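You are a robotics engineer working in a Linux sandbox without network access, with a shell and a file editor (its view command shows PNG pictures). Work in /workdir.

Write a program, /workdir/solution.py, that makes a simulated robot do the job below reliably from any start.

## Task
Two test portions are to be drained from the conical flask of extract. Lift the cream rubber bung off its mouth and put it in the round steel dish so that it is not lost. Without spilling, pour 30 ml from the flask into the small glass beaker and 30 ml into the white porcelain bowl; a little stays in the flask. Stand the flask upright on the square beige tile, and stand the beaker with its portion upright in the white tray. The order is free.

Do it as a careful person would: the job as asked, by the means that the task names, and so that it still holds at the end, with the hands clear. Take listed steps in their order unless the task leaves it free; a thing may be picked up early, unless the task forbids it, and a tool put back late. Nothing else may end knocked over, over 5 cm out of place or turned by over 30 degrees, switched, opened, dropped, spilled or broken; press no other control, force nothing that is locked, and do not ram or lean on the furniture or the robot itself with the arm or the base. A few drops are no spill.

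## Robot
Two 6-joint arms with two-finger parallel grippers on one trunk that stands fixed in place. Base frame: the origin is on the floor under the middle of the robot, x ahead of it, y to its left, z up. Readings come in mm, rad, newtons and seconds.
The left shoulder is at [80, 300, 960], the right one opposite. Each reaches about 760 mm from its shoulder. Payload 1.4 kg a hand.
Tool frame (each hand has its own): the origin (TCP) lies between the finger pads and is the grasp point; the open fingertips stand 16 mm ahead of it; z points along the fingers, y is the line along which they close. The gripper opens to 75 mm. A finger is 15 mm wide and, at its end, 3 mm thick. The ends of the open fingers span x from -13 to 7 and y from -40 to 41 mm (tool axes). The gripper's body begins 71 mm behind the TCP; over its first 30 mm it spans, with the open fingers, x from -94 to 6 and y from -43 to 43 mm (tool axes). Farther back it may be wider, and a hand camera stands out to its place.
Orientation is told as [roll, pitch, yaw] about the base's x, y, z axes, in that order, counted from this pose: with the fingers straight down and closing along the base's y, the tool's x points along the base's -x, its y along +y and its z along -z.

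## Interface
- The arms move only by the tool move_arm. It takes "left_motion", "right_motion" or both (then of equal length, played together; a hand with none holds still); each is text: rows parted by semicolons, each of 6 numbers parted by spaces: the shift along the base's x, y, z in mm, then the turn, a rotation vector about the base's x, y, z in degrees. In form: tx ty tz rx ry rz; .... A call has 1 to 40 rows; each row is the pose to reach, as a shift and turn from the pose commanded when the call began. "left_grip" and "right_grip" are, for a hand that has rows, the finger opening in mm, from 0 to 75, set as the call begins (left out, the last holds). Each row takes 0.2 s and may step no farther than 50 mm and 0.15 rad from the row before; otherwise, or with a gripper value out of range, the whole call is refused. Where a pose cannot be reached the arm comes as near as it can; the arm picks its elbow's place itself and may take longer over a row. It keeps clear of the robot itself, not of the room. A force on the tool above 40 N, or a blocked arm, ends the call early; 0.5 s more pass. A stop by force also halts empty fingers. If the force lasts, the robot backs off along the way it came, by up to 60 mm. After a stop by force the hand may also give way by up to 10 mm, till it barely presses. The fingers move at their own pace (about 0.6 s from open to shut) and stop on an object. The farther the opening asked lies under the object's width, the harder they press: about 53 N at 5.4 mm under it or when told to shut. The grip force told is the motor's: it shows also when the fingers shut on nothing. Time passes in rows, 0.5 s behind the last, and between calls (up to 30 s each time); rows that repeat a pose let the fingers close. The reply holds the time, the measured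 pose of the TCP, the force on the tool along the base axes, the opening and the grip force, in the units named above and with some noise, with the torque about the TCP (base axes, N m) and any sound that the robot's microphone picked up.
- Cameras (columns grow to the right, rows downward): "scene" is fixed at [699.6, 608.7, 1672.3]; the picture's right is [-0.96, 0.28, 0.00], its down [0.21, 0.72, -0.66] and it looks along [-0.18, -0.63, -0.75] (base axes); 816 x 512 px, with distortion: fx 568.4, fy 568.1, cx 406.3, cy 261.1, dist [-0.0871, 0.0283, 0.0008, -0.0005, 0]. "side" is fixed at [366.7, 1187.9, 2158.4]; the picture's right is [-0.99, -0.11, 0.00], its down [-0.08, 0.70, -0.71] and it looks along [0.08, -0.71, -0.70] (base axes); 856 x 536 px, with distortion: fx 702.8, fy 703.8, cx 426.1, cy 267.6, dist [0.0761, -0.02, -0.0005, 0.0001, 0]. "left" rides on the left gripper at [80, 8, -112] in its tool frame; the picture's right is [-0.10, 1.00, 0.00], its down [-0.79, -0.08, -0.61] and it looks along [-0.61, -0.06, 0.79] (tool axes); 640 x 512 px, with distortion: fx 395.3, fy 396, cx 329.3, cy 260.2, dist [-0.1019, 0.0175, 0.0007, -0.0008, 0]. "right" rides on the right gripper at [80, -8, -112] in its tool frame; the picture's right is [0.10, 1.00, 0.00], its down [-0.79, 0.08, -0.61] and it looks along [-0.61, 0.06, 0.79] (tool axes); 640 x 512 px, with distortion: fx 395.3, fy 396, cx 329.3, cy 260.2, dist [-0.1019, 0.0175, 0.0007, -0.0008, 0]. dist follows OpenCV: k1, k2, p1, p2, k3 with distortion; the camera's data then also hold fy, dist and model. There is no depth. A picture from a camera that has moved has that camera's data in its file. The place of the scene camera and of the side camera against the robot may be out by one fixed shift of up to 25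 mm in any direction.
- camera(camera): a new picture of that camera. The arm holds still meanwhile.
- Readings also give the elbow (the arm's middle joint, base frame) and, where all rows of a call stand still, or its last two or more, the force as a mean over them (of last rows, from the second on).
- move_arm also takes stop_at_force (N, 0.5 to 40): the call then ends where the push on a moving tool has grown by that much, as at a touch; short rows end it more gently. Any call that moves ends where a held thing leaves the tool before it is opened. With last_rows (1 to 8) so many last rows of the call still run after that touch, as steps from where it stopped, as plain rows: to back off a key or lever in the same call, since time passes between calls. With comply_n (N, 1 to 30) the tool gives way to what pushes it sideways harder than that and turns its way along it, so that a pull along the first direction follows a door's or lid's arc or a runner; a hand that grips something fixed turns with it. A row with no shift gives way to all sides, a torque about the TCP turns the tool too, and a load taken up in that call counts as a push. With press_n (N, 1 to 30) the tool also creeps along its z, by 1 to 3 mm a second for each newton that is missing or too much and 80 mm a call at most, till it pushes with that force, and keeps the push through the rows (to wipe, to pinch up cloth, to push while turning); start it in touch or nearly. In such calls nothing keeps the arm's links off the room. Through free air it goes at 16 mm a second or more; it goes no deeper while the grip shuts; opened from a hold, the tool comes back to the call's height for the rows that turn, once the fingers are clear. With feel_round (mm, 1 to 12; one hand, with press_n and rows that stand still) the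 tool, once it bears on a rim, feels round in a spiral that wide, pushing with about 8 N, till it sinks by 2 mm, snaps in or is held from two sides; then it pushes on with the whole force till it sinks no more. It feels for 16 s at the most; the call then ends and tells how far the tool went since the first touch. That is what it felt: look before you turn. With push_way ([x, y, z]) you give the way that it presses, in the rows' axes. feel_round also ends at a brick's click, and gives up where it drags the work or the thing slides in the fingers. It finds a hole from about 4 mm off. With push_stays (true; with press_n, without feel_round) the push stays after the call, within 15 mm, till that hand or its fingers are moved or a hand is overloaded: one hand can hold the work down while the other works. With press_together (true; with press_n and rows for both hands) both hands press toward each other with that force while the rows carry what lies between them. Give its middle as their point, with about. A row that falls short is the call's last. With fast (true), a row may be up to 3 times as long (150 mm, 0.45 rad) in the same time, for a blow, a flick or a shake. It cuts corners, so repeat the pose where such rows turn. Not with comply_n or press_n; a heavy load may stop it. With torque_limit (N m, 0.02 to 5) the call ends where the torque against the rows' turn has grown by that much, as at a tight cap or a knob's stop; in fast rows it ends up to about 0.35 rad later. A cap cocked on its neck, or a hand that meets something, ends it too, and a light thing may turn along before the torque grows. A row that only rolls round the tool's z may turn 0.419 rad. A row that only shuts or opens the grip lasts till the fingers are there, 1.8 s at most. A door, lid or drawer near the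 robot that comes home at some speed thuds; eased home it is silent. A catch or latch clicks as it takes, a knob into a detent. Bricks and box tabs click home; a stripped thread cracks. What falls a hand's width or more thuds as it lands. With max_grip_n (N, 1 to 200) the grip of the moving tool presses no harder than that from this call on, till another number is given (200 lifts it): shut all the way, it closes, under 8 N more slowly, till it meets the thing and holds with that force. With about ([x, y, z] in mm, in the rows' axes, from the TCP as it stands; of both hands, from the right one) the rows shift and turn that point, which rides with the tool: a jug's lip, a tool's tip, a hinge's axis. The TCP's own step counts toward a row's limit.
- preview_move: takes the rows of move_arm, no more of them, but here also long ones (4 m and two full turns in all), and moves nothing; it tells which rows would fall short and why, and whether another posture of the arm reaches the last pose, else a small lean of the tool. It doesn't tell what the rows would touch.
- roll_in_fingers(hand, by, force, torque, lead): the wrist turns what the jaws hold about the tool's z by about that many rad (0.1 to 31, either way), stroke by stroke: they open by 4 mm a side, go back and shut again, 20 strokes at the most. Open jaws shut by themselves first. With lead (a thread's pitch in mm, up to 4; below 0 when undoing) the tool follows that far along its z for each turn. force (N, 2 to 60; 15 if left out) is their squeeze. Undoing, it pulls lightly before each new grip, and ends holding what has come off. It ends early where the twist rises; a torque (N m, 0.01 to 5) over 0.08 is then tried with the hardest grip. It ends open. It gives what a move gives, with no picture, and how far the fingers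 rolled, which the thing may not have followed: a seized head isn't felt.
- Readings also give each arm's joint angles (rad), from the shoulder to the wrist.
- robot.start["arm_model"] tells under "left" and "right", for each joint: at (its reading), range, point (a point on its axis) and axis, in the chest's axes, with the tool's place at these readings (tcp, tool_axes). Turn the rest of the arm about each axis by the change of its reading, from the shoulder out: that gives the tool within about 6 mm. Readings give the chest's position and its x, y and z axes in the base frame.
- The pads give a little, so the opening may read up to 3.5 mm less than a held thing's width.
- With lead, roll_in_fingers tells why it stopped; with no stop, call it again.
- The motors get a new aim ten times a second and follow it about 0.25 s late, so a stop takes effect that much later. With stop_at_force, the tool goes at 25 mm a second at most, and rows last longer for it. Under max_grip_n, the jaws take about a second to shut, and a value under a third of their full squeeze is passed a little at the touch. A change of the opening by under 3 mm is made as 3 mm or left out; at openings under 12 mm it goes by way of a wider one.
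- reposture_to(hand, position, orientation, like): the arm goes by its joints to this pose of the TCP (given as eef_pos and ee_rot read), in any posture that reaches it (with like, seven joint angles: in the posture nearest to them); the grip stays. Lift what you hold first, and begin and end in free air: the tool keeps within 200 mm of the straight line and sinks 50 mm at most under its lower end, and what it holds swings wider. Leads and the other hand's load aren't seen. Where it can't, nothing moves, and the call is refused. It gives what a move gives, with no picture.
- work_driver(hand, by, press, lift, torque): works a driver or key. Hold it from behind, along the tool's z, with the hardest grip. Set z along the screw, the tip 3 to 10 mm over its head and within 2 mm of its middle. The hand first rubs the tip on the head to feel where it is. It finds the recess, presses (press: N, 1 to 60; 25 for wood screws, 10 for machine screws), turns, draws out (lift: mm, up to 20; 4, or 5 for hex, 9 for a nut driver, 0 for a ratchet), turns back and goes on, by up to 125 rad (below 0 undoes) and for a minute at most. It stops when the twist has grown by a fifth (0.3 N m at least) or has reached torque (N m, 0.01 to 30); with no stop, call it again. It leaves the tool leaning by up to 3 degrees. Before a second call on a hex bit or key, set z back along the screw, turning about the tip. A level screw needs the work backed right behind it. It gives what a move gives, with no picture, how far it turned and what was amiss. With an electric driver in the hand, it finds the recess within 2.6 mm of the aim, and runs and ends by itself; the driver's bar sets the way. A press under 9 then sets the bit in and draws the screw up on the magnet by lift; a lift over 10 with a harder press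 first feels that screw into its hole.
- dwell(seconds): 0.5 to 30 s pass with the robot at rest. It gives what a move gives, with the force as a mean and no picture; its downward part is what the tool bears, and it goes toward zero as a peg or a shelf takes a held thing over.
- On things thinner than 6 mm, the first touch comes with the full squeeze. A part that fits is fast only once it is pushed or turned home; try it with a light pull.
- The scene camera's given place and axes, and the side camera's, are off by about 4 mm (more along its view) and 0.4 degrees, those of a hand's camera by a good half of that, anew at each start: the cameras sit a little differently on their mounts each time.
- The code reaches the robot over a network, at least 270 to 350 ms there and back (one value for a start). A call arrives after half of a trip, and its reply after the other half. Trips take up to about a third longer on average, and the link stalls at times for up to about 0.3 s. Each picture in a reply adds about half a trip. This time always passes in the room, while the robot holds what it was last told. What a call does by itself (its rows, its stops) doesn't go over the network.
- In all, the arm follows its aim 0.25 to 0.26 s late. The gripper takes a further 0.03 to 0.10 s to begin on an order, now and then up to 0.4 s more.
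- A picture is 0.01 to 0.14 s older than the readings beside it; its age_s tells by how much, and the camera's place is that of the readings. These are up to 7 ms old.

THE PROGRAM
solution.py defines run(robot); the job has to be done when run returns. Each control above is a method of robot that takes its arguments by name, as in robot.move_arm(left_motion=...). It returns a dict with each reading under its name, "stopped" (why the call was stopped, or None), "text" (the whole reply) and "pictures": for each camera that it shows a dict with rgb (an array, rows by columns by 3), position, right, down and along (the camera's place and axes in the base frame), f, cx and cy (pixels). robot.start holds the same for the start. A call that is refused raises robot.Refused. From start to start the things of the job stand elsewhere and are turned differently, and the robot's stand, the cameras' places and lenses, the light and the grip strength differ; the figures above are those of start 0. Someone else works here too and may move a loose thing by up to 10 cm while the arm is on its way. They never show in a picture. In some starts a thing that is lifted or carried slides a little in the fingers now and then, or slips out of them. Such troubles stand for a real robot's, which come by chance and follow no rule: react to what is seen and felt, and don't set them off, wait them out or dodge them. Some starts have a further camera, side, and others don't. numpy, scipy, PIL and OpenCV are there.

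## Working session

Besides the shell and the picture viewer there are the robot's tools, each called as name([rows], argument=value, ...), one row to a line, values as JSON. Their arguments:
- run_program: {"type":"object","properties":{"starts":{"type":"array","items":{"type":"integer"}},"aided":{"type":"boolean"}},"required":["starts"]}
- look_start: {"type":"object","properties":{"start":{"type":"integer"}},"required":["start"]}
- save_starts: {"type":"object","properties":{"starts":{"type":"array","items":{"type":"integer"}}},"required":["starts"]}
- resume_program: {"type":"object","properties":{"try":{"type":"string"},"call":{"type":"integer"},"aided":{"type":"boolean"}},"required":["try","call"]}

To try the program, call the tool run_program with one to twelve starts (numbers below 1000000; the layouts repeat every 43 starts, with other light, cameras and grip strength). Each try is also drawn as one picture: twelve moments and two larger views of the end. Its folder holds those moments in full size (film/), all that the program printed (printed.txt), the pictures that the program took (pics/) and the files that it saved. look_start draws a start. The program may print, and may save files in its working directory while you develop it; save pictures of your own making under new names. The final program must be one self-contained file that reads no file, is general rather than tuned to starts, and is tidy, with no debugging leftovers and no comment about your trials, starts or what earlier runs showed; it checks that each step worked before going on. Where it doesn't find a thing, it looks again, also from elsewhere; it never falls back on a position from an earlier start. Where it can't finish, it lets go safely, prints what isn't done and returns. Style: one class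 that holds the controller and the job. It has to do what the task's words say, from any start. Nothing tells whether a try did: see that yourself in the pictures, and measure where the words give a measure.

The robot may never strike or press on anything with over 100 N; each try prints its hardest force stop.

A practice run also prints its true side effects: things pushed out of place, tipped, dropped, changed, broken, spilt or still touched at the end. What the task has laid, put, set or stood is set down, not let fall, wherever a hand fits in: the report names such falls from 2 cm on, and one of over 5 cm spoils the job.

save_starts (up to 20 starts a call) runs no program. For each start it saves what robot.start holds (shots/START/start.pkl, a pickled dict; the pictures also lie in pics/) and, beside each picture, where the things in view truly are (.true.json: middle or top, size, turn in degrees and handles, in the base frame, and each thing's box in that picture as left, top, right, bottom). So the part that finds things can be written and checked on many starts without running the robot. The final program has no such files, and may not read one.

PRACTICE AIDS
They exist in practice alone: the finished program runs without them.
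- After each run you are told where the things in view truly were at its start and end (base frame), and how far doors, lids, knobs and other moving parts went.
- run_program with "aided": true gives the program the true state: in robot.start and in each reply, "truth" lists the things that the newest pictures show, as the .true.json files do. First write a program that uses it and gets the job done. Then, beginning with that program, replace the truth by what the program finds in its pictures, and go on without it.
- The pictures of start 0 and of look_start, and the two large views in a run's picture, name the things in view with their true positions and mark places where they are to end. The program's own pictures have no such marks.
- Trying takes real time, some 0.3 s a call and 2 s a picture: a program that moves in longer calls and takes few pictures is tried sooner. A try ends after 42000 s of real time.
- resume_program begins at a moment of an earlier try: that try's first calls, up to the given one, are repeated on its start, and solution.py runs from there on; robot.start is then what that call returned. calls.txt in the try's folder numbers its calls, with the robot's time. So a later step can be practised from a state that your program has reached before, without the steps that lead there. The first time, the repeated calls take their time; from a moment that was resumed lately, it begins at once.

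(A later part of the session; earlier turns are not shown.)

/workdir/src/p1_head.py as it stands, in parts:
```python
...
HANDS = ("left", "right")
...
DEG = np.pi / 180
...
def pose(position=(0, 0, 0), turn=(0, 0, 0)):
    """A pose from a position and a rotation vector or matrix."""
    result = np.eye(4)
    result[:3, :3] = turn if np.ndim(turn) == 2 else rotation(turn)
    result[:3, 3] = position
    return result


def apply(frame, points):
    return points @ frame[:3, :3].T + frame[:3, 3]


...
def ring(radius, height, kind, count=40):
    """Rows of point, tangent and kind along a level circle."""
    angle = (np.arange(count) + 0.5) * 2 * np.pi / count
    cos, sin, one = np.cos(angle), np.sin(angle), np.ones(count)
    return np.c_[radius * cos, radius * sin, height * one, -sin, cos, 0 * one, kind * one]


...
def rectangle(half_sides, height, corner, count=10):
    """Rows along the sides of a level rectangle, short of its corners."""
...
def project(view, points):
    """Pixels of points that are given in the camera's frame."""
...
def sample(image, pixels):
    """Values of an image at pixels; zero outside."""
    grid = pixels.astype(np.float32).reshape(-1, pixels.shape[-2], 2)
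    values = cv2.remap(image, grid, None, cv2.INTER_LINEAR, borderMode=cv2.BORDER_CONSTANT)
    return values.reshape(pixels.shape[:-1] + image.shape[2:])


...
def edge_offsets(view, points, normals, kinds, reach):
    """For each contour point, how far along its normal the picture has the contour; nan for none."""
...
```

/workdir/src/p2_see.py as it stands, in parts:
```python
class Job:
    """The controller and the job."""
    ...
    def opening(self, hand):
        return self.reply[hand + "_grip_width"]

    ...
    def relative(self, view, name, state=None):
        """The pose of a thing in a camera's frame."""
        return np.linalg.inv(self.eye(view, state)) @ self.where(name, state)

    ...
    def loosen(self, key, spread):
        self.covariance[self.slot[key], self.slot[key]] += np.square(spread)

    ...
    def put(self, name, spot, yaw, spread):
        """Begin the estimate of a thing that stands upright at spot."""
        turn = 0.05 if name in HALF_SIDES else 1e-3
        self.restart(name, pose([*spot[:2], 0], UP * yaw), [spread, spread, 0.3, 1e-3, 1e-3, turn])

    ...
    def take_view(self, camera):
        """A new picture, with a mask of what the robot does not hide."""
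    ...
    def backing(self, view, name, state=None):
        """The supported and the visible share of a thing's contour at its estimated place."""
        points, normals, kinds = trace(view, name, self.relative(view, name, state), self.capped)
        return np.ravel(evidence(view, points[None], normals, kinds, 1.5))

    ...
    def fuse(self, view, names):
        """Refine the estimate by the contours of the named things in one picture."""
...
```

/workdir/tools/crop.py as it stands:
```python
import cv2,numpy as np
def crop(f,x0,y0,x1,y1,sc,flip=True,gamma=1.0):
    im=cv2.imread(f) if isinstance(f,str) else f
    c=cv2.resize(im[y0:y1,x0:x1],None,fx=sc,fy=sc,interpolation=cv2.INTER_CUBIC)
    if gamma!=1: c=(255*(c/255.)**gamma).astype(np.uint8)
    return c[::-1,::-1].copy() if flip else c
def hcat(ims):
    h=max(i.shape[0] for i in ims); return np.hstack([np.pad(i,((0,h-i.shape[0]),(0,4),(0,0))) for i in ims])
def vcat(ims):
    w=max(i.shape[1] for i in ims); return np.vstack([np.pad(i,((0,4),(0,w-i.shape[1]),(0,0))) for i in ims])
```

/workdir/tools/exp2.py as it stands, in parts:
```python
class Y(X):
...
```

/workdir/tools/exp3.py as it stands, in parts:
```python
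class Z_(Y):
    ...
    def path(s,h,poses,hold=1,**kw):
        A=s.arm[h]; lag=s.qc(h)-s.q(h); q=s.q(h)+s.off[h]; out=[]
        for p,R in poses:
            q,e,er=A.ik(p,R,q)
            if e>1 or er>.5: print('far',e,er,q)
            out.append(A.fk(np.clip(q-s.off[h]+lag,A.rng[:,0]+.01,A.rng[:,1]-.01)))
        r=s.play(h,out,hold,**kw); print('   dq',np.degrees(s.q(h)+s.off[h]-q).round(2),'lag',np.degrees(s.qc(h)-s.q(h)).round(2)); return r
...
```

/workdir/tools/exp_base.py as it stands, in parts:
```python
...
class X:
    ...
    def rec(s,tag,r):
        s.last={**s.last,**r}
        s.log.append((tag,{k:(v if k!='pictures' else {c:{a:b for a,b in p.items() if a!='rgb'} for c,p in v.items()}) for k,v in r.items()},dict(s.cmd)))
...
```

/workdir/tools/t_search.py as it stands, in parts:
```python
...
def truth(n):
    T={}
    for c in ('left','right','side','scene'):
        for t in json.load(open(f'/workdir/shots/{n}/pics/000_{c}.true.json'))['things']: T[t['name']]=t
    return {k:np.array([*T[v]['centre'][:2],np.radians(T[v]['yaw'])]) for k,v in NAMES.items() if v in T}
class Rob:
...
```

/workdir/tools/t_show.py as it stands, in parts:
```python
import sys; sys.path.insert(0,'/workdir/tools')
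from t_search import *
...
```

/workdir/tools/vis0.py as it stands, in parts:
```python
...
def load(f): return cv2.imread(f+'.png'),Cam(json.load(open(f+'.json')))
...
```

View /workdir/view/m.png

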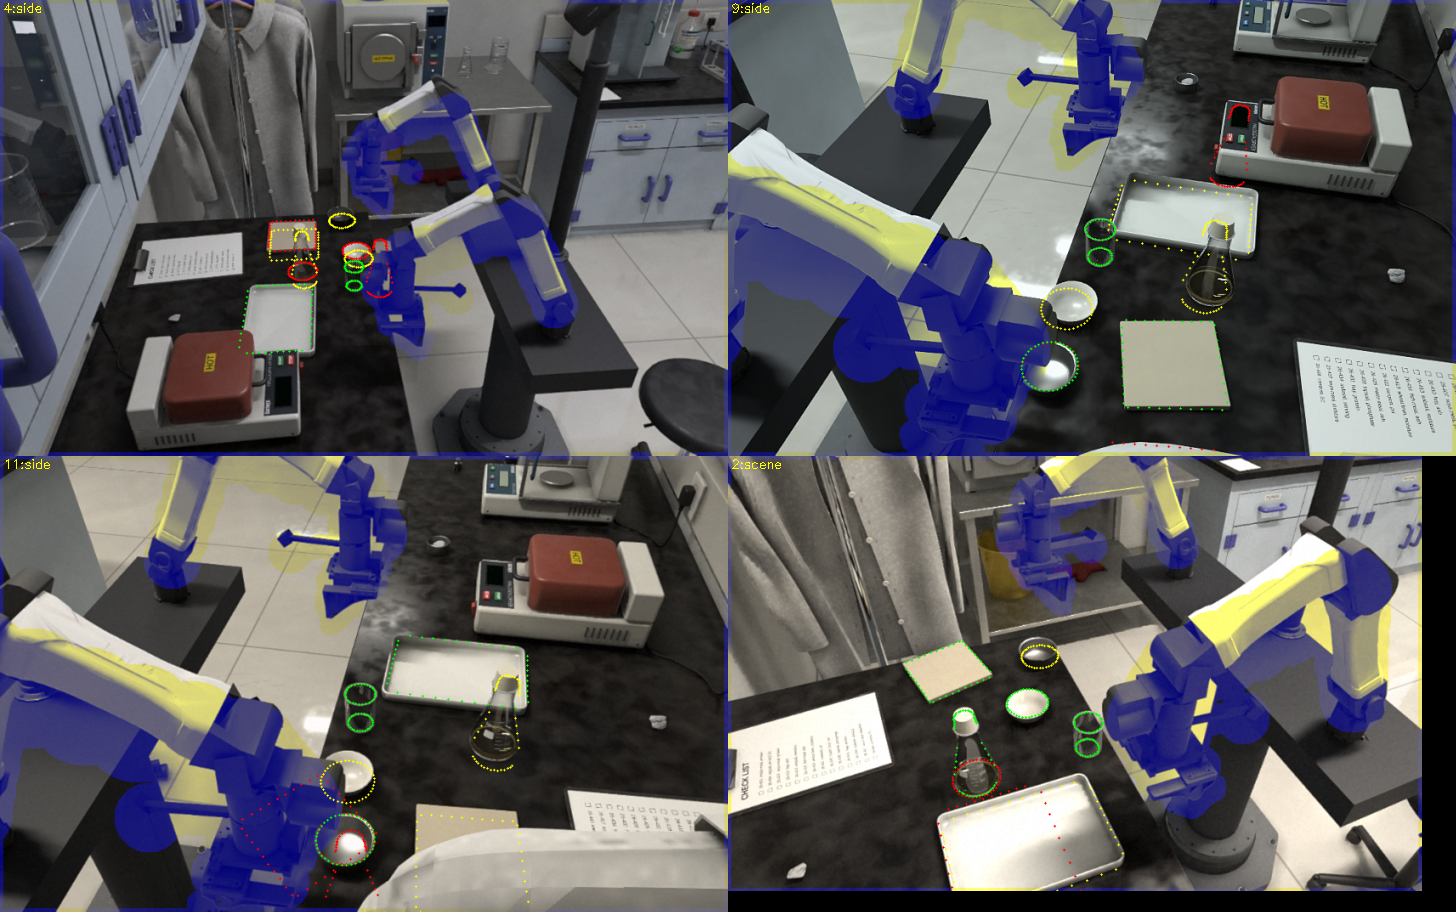

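```bash
cd /workdir; cat > /tmp/a.py <<'E'
import sys; sys.path.insert(0,'/workdir/tools')
from t_search import *
S={}; good={}
for n in range(40):
    X=truth(n)
    for cam in ('scene','side'):
        j=Job(Rob(n)); v=j.take_view(cam)
        for name in X: j.put(name,X[name],X[name][2],.5)
        j.fuse(v,list(X))
        L=np.log(cv2.GaussianBlur(v.rgb.astype(np.float32),(0,0),1)+15); Y=(L[...,0]+L[...,1])/2-L[...,2]; Rd=L[...,0]-L[...,1]
        wl=np.percentile(v.shade,97); k=(v.shade>np.percentile(v.shade,70))&(v.rgb.max(2)<250); y0=np.median(Y[k]); r0=np.median(Rd[k])
        for key,name,P in [('tray','tray',rectangle((90,55),3,0)),('tile','tile',rectangle((50,50),12,0)),('bowl','bowl',ring(22,32,0)),('dish','dish',ring(22,33,0)),('dishrim','dish',ring(40,33,0)),('amber20','flask',ring(20,18,0)),('amber36','flask',ring(36,18,0)),('amber9','flask',ring(36,9,0)),('bung','flask',ring(6,156,0)),('bench','bowl',ring(62,0,0)),('beaker','beaker',ring(12,2,0))]:
            if name not in X: continue
            u=project(v,apply(j.relative(v,name),P[:,:3])); ok=sample(v.clear,u)>.9
            if ok.mean()>.7: S.setdefault(key,[]).append([np.median(sample(v.shade,u)[ok])-wl,np.median(sample(Y,u)[ok])-y0,np.median(sample(Rd,u)[ok])-r0])
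        for name in X:
            b=j.backing(v,name)
            if b[1]>.6: good.setdefault(name,[]).append(b[0]/b[1])
np.set_printoptions(precision=2,suppress=True,linewidth=200)
for k,v in S.items(): print('%-8s'%k,len(v),*np.percentile(v,[2,10,50,90,98],axis=0).T)
for k,v in good.items(): print(k,np.percentile(v,[0,2,10,50,90]))
E
time python3 /tmp/a.py
```

```text
tray     71 [-0.14 -0.05 -0.02  0.02  0.05] [-0.03 -0.02 -0.01  0.    0.01] [-0.02 -0.02 -0.01 -0.    0.  ]
tile     79 [-0.25 -0.23 -0.2  -0.16 -0.08] [0.04 0.1  0.12 0.13 0.13] [0.01 0.04 0.05 0.05 0.05]
bowl     76 [-0.26 -0.2  -0.11 -0.02  0.03] [0.01 0.01 0.02 0.03 0.04] [0.   0.01 0.01 0.02 0.02]
dish     73 [-1.26 -1.21 -0.99 -0.79 -0.54] [-0.03 -0.03 -0.01  0.01  0.01] [-0.02 -0.01 -0.01 -0.    0.  ]
dishrim  67 [-1.08 -1.04 -0.78 -0.52 -0.42] [-0.04 -0.03 -0.01  0.01  0.02] [-0.02 -0.01 -0.    0.    0.01]
amber20  80 [-1.82 -1.75 -1.57 -1.23 -1.04] [0.03 0.06 0.12 0.18 0.2 ] [0.01 0.01 0.03 0.04 0.05]
amber36  80 [-1.78 -1.74 -1.63 -1.48 -1.4 ] [0.09 0.11 0.13 0.16 0.17] [0.01 0.01 0.02 0.03 0.04]
amber9   80 [-1.44 -1.38 -1.29 -1.2  -1.15] [0.13 0.14 0.18 0.23 0.23] [0.02 0.02 0.03 0.04 0.05]
bung     80 [-0.07 -0.05 -0.03  0.01  0.07] [0.03 0.04 0.05 0.06 0.07] [-0.    0.    0.01  0.02  0.02]
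bench    65 [-1.66 -1.62 -1.52 -1.36 -0.86] [-0.02 -0.01  0.01  0.02  0.03] [0.   0.01 0.02 0.02 0.03]
beaker   69 [-1.66 -1.59 -1.43 -1.23 -0.97] [-0.04 -0.03 -0.01  0.01  0.02] [-0.01 -0.01  0.    0.01  0.02]
dish [0.18 0.33 0.61 0.85 0.99]
flask [0.52 0.55 0.6  0.85 0.96]
beaker [0.44 0.52 0.65 0.8  0.91]
bowl [0.67 0.73 0.8  1.   1.  ]
tile [0.47 0.62 0.77 0.92 1.  ]
tray [0.52 0.55 0.77 0.97 1.  ]
real	0m13.042s
user	0m24.718s
sys	0m0.255s
```

```bash
cd /workdir; cat > tools/replay.py <<'E'
import sys; sys.path.insert(0,'/workdir/tools')
from t_search import *
import glob
class Rep:
    """pictures and readings of a calibration run"""
    def __init__(s,n):
        s.start=pickle.load(open(f'/workdir/shots/{n}/start.pkl','rb')); s.rec=pickle.load(open('/workdir/view/cal.pkl','rb'))[n]; s.k=0
    def camera(s,camera):
        r=s.rec[s.k] if s.rec[s.k]['h']==camera else next(r for r in s.rec if r['h']==camera)
        d=json.load(open(r['f']+'.json')); d['rgb']=cv2.imread(r['f']+'.png')[...,::-1]; return dict(pictures={camera:d})
E
cat > /tmp/a.py <<'E'
import sys; sys.path.insert(0,'/workdir/tools')
from replay import *
S={}; good={}
for n in (3,15,25,27,31,35):
    R=Rep(n); j=Job(R); X=R.rec[0]['X']; ref={}; wls=[]
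    for name in X: j.put(name,X[name],X[name][2],.5)
    for k,r in enumerate(R.rec[:-8]):
        R.k=k; j.reply=r['read']; h=r['h']
        if h not in HANDS: continue
        j.loosen(h+' joints',[.3*DEG]*6)
        v=j.take_view(h); j.fuse(v,list(X))
        L=np.log(cv2.GaussianBlur(v.rgb.astype(np.float32),(0,0),1)+15); Y=(L[...,0]+L[...,1])/2-L[...,2]
        wl=np.percentile(v.shade,97); k=(v.shade>np.percentile(v.shade,70))&(v.rgb.max(2)<250); y0=np.median(Y[k]); ref.setdefault(h,(wl,y0)); wls.append(wl)
        for key,name,P in [('tray','tray',rectangle((90,55),3,0)),('tile','tile',rectangle((50,50),12,0)),('bowl','bowl',ring(22,32,0)),('dish','dish',ring(22,33,0)),('dishrim','dish',ring(40,33,0)),('amber9','flask',ring(36,9,0)),('bung','flask',ring(6,156,0)),('bench','bowl',ring(62,0,0))]:
            u=project(v,apply(j.relative(v,name),P[:,:3])); ok=sample(v.clear,u)>.9
            if ok.mean()>.7: a,b=np.median(sample(v.shade,u)[ok]),np.median(sample(Y,u)[ok]); S.setdefault(key,[]).append([a-wl,b-y0,a-ref[h][0],b-ref[h][1]])
        for name in X:
            b=j.backing(v,name)
            if b[1]>.6: good.setdefault(name,[]).append(b[0]/b[1])
    print(n,[np.degrees(j.state[j.slot[h+' joints']]).round(1) for h in HANDS],[j.state[j.slot[h]][:3].round(1) for h in HANDS])
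np.set_printoptions(precision=2,suppress=True,linewidth=200)
for k,v in S.items(): print('%-8s'%k,len(v),*np.percentile(v,[2,10,50,90,98],axis=0).T)
for k,v in good.items(): print(k,np.percentile(v,[0,2,10,50,90]))
E
time python3 /tmp/a.py
```

```text
3 [array([ 1.7,  0.7, -0.8,  1.7,  3.5, -3.1]), array([ 0.3, -0.5,  0.7,  0. ,  0.8,  3.2])] [array([-3. , -1.3,  1.2]), array([ 0.4, -0.6, -2. ])]
15 [array([ 1.6,  0.3,  0.3, -0.8,  4.2,  2. ]), array([-0. ,  0.4, -1. ,  3. ,  1.9,  0.9])] [array([-0.2, -0.8,  0.2]), array([-0.6,  0.3,  9.4])]
25 [array([-1.3, -0.5,  0.6, -1.7, -2.5,  0.1]), array([-0.9,  0.2, -0.3,  1.6, -1.2,  1.8])] [array([-1.5,  0.3, -5.6]), array([ 1.1, -0.4,  4.2])]
27 [array([ 0.5, -0.2,  0.5, -0.8,  0.8,  2.8]), array([-0.2,  0.1, -0.5,  1.7, -0.1,  2.4])] [array([-1.1, -0.2, -5.7]), array([-0.1,  1.4,  2.7])]
31 [array([-0.4,  1. , -2.2,  4.4,  1. ,  3.1]), array([ 2.2, -0.9,  1.3, -3.9,  2.8,  3.2])] [array([-0. , -3. ,  4.8]), array([ 1. ,  2.2, -7.2])]
35 [array([ 1.1, -1.8,  2. , -3.3,  0.6, -1.7]), array([ 0.2,  0.6, -1.3,  2.1,  0. , -2.3])] [array([-0.8,  2.5, -9.4]), array([ 0.2, -0.1,  7. ])]
tile     96 [-0.35 -0.2  -0.15 -0.02  0.02] [0.1  0.1  0.12 0.12 0.13] [-0.28 -0.23 -0.06  0.04  0.08] [0.11 0.12 0.12 0.12 0.13]
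dish     58 [-0.98 -0.94 -0.8  -0.67 -0.59] [-0.03 -0.02 -0.01 -0.01 -0.  ] [-0.99 -0.89 -0.75 -0.61 -0.58] [-0.02 -0.01 -0.01 -0.01 -0.  ]
dishrim  52 [-0.85 -0.79 -0.7  -0.54 -0.36] [-0.03 -0.02 -0.    0.    0.01] [-0.86 -0.79 -0.64 -0.53 -0.09] [-0.02 -0.01 -0.    0.    0.  ]
amber9   136 [-1.27 -1.18 -1.07 -0.92 -0.84] [0.09 0.12 0.18 0.22 0.24] [-1.29 -1.2  -1.   -0.86 -0.81] [0.09 0.12 0.19 0.23 0.25]
bung     99 [-0.37 -0.27 -0.15 -0.05  0.01] [0.04 0.05 0.05 0.06 0.07] [-0.32 -0.25 -0.1   0.02  0.06] [0.05 0.05 0.06 0.06 0.07]
tray     91 [-0.15 -0.03  0.    0.05  0.08] [-0.02 -0.01 -0.    0.    0.01] [-0.3  -0.11  0.03  0.21  0.25] [-0.01 -0.   -0.    0.    0.  ]
bowl     99 [-0.59 -0.31  0.01  0.13  0.21] [-0.    0.01  0.02  0.03  0.03] [-0.62 -0.16  0.06  0.19  0.27] [-0.    0.02  0.02  0.03  0.03]
bench    86 [-1.63 -1.57 -1.44 -1.19 -0.76] [-0.02 -0.01  0.01  0.02  0.03] [-1.66 -1.52 -1.38 -1.21 -0.74] [-0.01 -0.    0.01  0.02  0.02]
dish [0.08 0.11 0.32 0.9  1.  ]
flask [0.23 0.42 0.56 0.82 0.92]
beaker [0.22 0.37 0.52 0.82 0.94]
tile [0.41 0.73 0.81 1.   1.  ]
tray [0.68 0.69 0.74 0.82 0.95]
bowl [0.87 0.93 0.99 1.   1.  ]
real	0m23.319s
user	0m45.411s
sys	0m0.257s
```

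```bash
cd /workdir; cat > tools/cal_finger.py <<'E'
import sys; sys.path.insert(0,'/workdir/tools')
from replay import *
from scipy.optimize import least_squares
from scipy.sparse import lil_matrix
V0=np.array([[4,25,-61],[4.5,23,-51],[4,8.3,-7],[4,2,16],[-8,0,15],[-14,0,8.5],[-21.5,0,-1],[-40,0,-30]],float)
def rows(V,w):
    out=[]
    for s in (1,-1):
        P=(V+[0,w/2,0])*[1,s,1]
        for i,n in ((0,3),(1,8),(2,6),(4,3),(5,3),(6,7)):
            f=(np.arange(n)+.7)/(n+.4); t=(P[i+1]-P[i]); out.append(np.c_[P[i]+f[:,None]*t,np.tile(s*t/np.linalg.norm(t),(n,1))])
    return np.vstack(out)
views=[]
for n in range(40):
    j=Job(Rob(n))
    for h in HANDS: v=j.take_view(h); views.append((v.grey,v,j.arms[h].mount,75,(n,h))); v.clear=None; v.rgb=None; v.shade=None
for n in (3,15,25,27,31,35):
    R=Rep(n); j=Job(R)
    for k,r in enumerate(R.rec):
        if r['h'] in HANDS and (k>=len(R.rec)-8 or k<4):
            R.k=k; j.reply=r['read']; v=j.take_view(r['h']); v.rgb=v.shade=v.clear=None
            if j.opening(r['h'])>20: views.append((v.grey,v,j.arms[r['h']].mount,j.opening(r['h']),(n,r['h'])))
keys=sorted({v[4] for v in views}); one=np.ones((512,640),np.float32)
def geo(V,e,vw):
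    g,v,M,w,key=vw; r=rows(V,w); T=np.linalg.inv(M@pose(e[:3],e[3:])); P=apply(T,r[:,:3]); u=project(v,P); t=project(v,P+.1*r[:,3:]@T[:3,:3].T)-u; t/=np.linalg.norm(t,axis=1)[:,None]
    return P,u,np.c_[-t[:,1],t[:,0]]
E={k:np.zeros(6) for k in keys}; V=V0.copy(); sig=np.array([1.5,1.5,3,.004,.004,.004])
P,u,nn=geo(V,np.zeros(6),views[0]); print(u[5],nn[5],u[25],nn[25],u[35],nn[35])
for reach in (14,10,6,4,3,3):
    obs=[]
    for vw in views:
        P,u,nn=geo(V,E[vw[4]],vw); vw[1].clear=one; o=edge_offsets(vw[1],P,nn,np.full(len(P),STEP),reach); ok=np.isfinite(o); obs.append((ok,(u+nn*o[:,None])[ok],nn[ok]))
    def res(V,e,i): ok,U,N=obs[i]; return ((geo(V,e,views[i])[1][ok]-U)*N).sum(1)
    for k in keys:
        idx=[i for i,v in enumerate(views) if v[4]==k]
        E[k]=least_squares(lambda e:np.r_[np.concatenate([res(V,e,i) for i in idx]),e/sig*.7],E[k],x_scale=sig,loss='cauchy',f_scale=reach/4,max_nfev=8).x
    if reach<14:
        for h in HANDS:
            m=np.mean([E[k] for k in keys if k[1]==h],0)
            for k in keys:
                if k[1]==h: E[k]=E[k]-m
            print(h,m.round(3))
        def mk(x): W=V0+x.reshape(-1,3); W[4:,1]=0; return W
        x=least_squares(lambda x:np.r_[np.concatenate([res(mk(x),E[v[4]],i) for i,v in enumerate(views)]),x*1.0],(V-V0).ravel(),loss='cauchy',f_scale=reach/4,max_nfev=4).x; V=mk(x)
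    r=np.concatenate([res(V,E[v[4]],i) for i,v in enumerate(views)]); print(reach,len(r)/len(views),np.median(np.abs(r)).round(2))
print(V.round(1)); print(np.std(list(E.values()),0).round(4)); 
for n in (3,15,25,27,31,35): print(n,[E[n,h][:3].round(1) for h in HANDS])
E
time timeout 560 python3 tools/cal_finger.py
```

```text
[531.39470222 295.38208524] [ 0.67140604 -0.74108969] [435.34582357 317.35011223] [-0.99095212  0.13421588] [127.22897821 323.4111928 ] [-0.73119146 -0.68217231]
14 25.53125 1.74
left [-0.274  1.167  2.327  0.007 -0.004 -0.004]
right [-0.975  8.968 -5.621  0.035 -0.    -0.017]
10 25.390625 2.73
left [ 2.130e-01 -1.669e+00  2.705e+00 -1.000e-03 -7.000e-03 -2.000e-03]
right [-0.487  2.26  -2.444  0.007  0.    -0.008]
6 21.4765625 1.64
left [ 0.067 -0.813  1.205  0.    -0.003 -0.003]
right [-5.450e-01  1.649e+00 -1.652e+00  3.000e-03  1.000e-03 -4.000e-03]
4 17.640625 1.0
left [ 0.133 -0.229  0.16  -0.001 -0.002 -0.001]
right [-0.34   0.796 -0.754 -0.    -0.    -0.005]
3 13.640625 0.58
left [ 0.009 -0.05  -0.219 -0.    -0.001 -0.   ]
right [-0.323  0.587 -0.458  0.    -0.001 -0.004]
3 15.71875 0.59
[[  4.3  25.8 -52. ]
 [ -0.7  29.1 -44.7]
 [ -3.6  12.8   3.3]
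 [ -2.5  14.7  -5.4]
 [ -8.7   0.   15.5]
 [-14.6   0.    8.7]
 [-21.3   0.   -2.3]
 [-46.4   0.  -29.9]]
[1.9171 4.1753 5.7815 0.0236 0.0072 0.0203]
3 [array([-1.8, -1.7,  0.5]), array([-0.5, -3. ,  2.7])]
15 [array([ 0.1, -1.1,  0.9]), array([  1. ,   7.2, -13.5])]
25 [array([10.5,  3.9,  1.4]), array([ 0.8,  5.3, -0.2])]
27 [array([-1.2,  2.1, -5.2]), array([-3.1,  1.2,  2.3])]
31 [array([ 1.9,  4.7, -7.1]), array([  0.8, -22.7,  -2.2])]
35 [array([  2. ,  -0. , -10.2]), array([-0.9, 12.2,  0.2])]
real	0m32.090s
user	0m33.154s
sys	0m0.510s
```

```bash
cd /workdir; sed -i 's/np.tile(s\*t\/np.linalg.norm(t)/np.tile(-s*t\/np.linalg.norm(t)/' tools/cal_finger.py; time timeout 560 python3 tools/cal_finger.py
```

```text
[531.39470222 295.38208524] [-0.67144342  0.74105582] [435.34582357 317.35011223] [ 0.99094733 -0.1342512 ] [127.22897821 323.4111928 ] [0.73116123 0.68220471]
14 43.3984375 0.93
left [-0.306  0.633  2.47   0.019 -0.006 -0.004]
right [-0.607  2.237  2.545  0.012  0.005 -0.003]
10 43.6015625 2.31
left [ 0.039 -0.663 -0.018  0.004 -0.006 -0.003]
right [-8.090e-01 -2.190e-01  1.547e+00 -2.000e-03  7.000e-03 -1.000e-03]
6 40.28125 1.58
left [ 0.293  0.097 -1.406  0.002 -0.006 -0.004]
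right [-8.570e-01 -8.860e-01  1.175e+00 -7.000e-03  7.000e-03 -1.000e-03]
4 36.6328125 0.97
left [-0.116  0.069 -1.505  0.002 -0.003 -0.002]
right [-0.491 -0.622  0.813 -0.004  0.004 -0.   ]
3 33.2890625 0.68
left [-8.000e-02  3.690e-01 -1.774e+00  2.000e-03 -2.000e-03 -1.000e-03]
right [-0.529 -0.46   0.749 -0.002  0.005 -0.001]
3 33.6171875 0.63
[[  5.1  25.1 -60.8]
 [  5.9  24.5 -49.3]
 [  5.9   7.9 -10.2]
 [  5.4   3.3  16. ]
 [ -6.9   0.   13.1]
 [-11.7   0.    8.2]
 [-18.5   0.   -0.8]
 [-39.5   0.  -30. ]]
[1.9564 3.4955 4.4867 0.0181 0.0086 0.0124]
3 [array([-0.3, -1. , -0.4]), array([-0.4, -2.8, -3.6])]
15 [array([ 3.2, -1.9,  3.2]), array([-3.3,  1.5,  1.1])]
25 [array([ 3. , -1.9,  2.8]), array([ 0.9, -2. ,  1.2])]
27 [array([ 0.5, -0.9, -1.3]), array([-0.3,  0.3, -0.7])]
31 [array([ 1.7, -0.8, -2.4]), array([-1.6, -1. ,  3.1])]
35 [array([ 2.1, -0.8, -1.7]), array([ 0.1, -1.5,  2.9])]
real	0m30.763s
user	0m32.096s
sys	0m0.190s
```

```bash
cd /workdir; cat > /tmp/a.py <<'E'
import sys; sys.path.insert(0,'/workdir/tools')
from replay import *
from crop import *
src=open('/workdir/tools/cal_finger.py').read(); exec(src[src.index('V0='):src.index('views=[]')])
out=[]
for h in HANDS:
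    acc=[]; Ms=[]
    for n in range(40):
        j=Job(Rob(n)); v=j.take_view(h); acc.append(v.grey); Ms.append(j.arms[h].mount[:3].ravel())
    print(np.std(Ms,0).round(3), v.focal,v.centre)
    m=np.clip(np.median(acc,0)*2,0,255).astype(np.uint8); im=cv2.cvtColor(cv2.resize(m,None,fx=2,fy=2),cv2.COLOR_GRAY2BGR)
    for u in project(v,apply(np.linalg.inv(j.arms[h].mount),rows(V0,75)[:,:3])): cv2.circle(im,(int(u[0]*2+1),int(u[1]*2+1)),2,(0,0,255),-1)
    out.append(im[380:900,40:1260])
cv2.imwrite('/workdir/view/m.png',vcat(out))
E
python3 /tmp/a.py
```

```text
[0.001 0.001 0.001 0.227 0.    0.001 0.001 0.148 0.001 0.001 0.001 0.199] (395.3, 396.0) (329.3, 260.2)
[0.001 0.001 0.001 0.304 0.    0.001 0.001 0.155 0.001 0.001 0.001 0.257] (395.3, 396.0) (329.3, 260.2)
```

View /workdir/view/m.png

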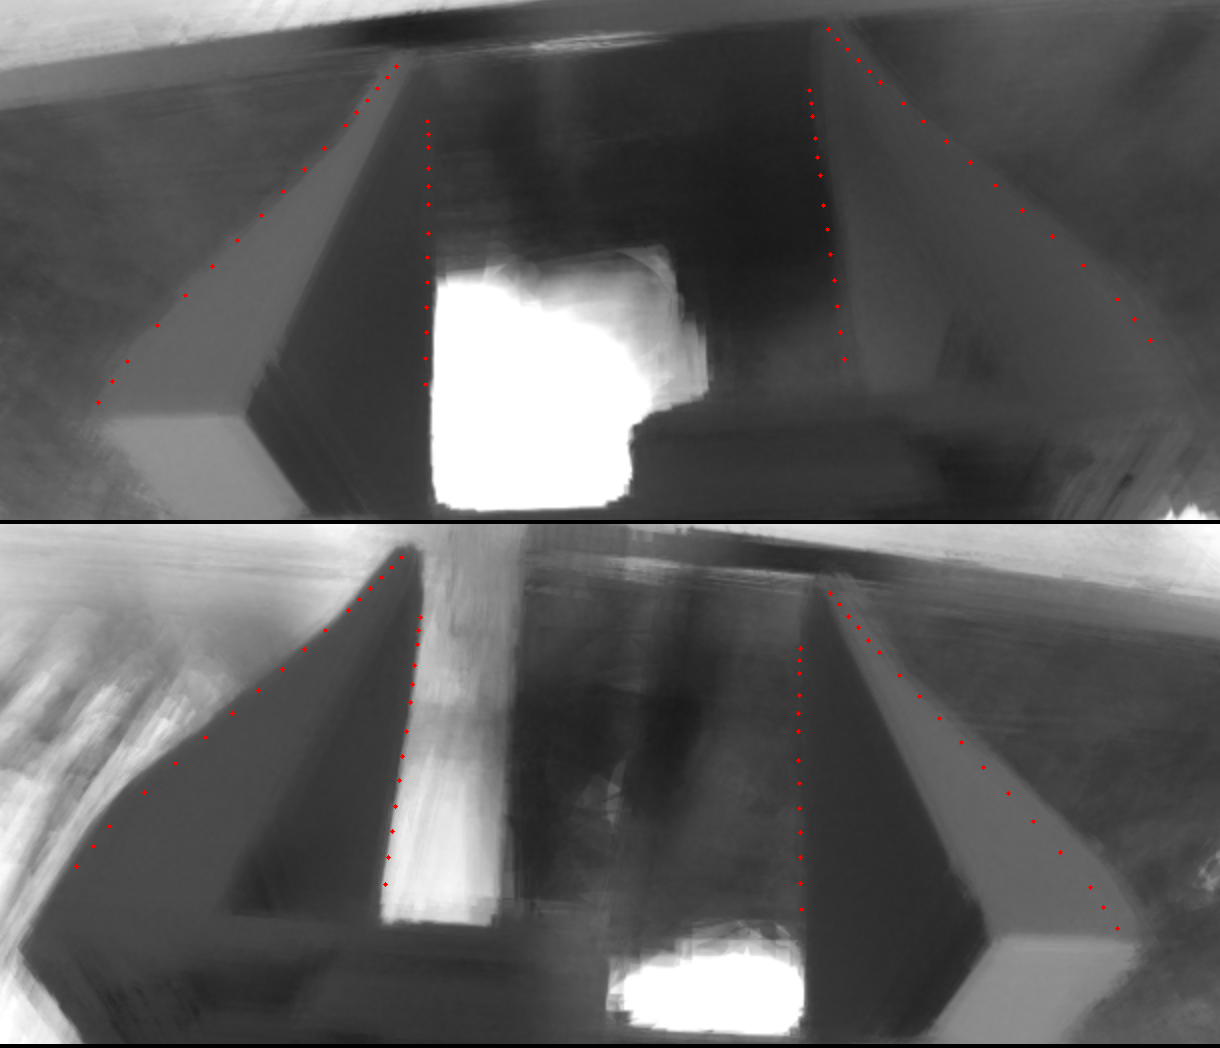

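```bash
cd /workdir; python3 - <<'E'
s=open('tools/cal_finger.py').read()
s=s.replace("for n in range(40):\n    j=Job(Rob(n))","for n in range(0):\n    j=Job(Rob(n))")
s=s.replace("V0=np.array([[4,25,-61],[4.5,23,-51],[4,8.3,-7],[4,2,16],[-8,0,15],[-14,0,8.5],[-21.5,0,-1],[-40,0,-30]],float)","V0=np.array([[4,26,-61],[4.5,25,-51],[4,8.5,-7],[4,2.5,16],[-8,0,15],[-14,0,8.5],[-21.5,0,-1],[-40,0,-30]],float)")
a=s.index("        for h in HANDS:\n            m=np.mean"); b=s.index("        def mk(x)")
s=s[:a]+"        pass\n"+s[b:]
s=s.replace("(14,10,6,4,3,3)","(14,10,7,5,4,3,3,3,3,3)").replace("x*1.0]","x*.5]").replace("e/sig*.7","e/sig*2")
s+='''
print([np.mean([E[k] for k in keys if k[1]==h],0).round(3) for h in HANDS])
from crop import *
out=[]
for vw in (views[1],views[30]):
    im=cv2.cvtColor(cv2.resize(np.clip(vw[0]*2,0,255).astype(np.uint8),None,fx=2,fy=2),cv2.COLOR_GRAY2BGR)
    for u in geo(V,E[vw[4]],vw)[1]: cv2.circle(im,(int(u[0]*2+1),int(u[1]*2+1)),2,(0,0,255),-1)
    out.append(im[380:850,40:1260])
cv2.imwrite('/workdir/view/m.png',vcat(out))
'''
open('tools/cal_finger.py','w').write(s)
E
time timeout 560 python3 tools/cal_finger.py
```

```text
[528.27421994 325.75544908] [-0.71877938  0.69523824] [419.64345247 332.64479163] [ 0.99984882 -0.01738798] [118.07188581 297.24499368] [0.64120763 0.76736744]
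14 58.791666666666664 0.71
10 59.333333333333336 0.34
7 59.3125 0.29
5 58.9375 0.21
4 54.6875 0.17
3 52.3125 0.17
3 51.916666666666664 0.17
3 52.854166666666664 0.17
3 53.458333333333336 0.17
3 54.0 0.17
[[  4.1  25.1 -54.4]
 [  5.4  25.7 -53.5]
 [  5.1   7.4  -8.9]
 [  5.1   2.9  16.1]
 [ -8.5   0.   15.4]
 [-16.4   0.    7. ]
 [-21.4   0.   -0.2]
 [-39.5   0.  -30.2]]
[1.2469e+00 1.1843e+00 2.7775e+00 2.1000e-03 2.1000e-03 2.8000e-03]
3 [array([-2.1, -1.3,  0.3]), array([-0.3, -2.2, -0.4])]
15 [array([ 0.9, -2.9,  4. ]), array([-2.8,  1.8,  4.5])]
25 [array([ 1.2, -1.5,  3.7]), array([ 1.2, -1.3,  4.6])]
27 [array([-1.4, -1. , -0.3]), array([0. , 0.9, 3.2])]
31 [array([ 0.3, -0.9, -1.3]), array([-1.4, -0.5,  6.8])]
35 [array([ 0.3, -0.8, -1.2]), array([-0.2, -0.9,  6.1])]
[array([-1.440e-01, -1.395e+00,  8.860e-01,  0.000e+00, -1.000e-03,
        2.000e-03]), array([-5.750e-01, -3.630e-01,  4.129e+00, -1.000e-03,  2.000e-03,
        1.000e-03])]
real	0m20.174s
user	0m22.323s
sys	0m0.147s
```

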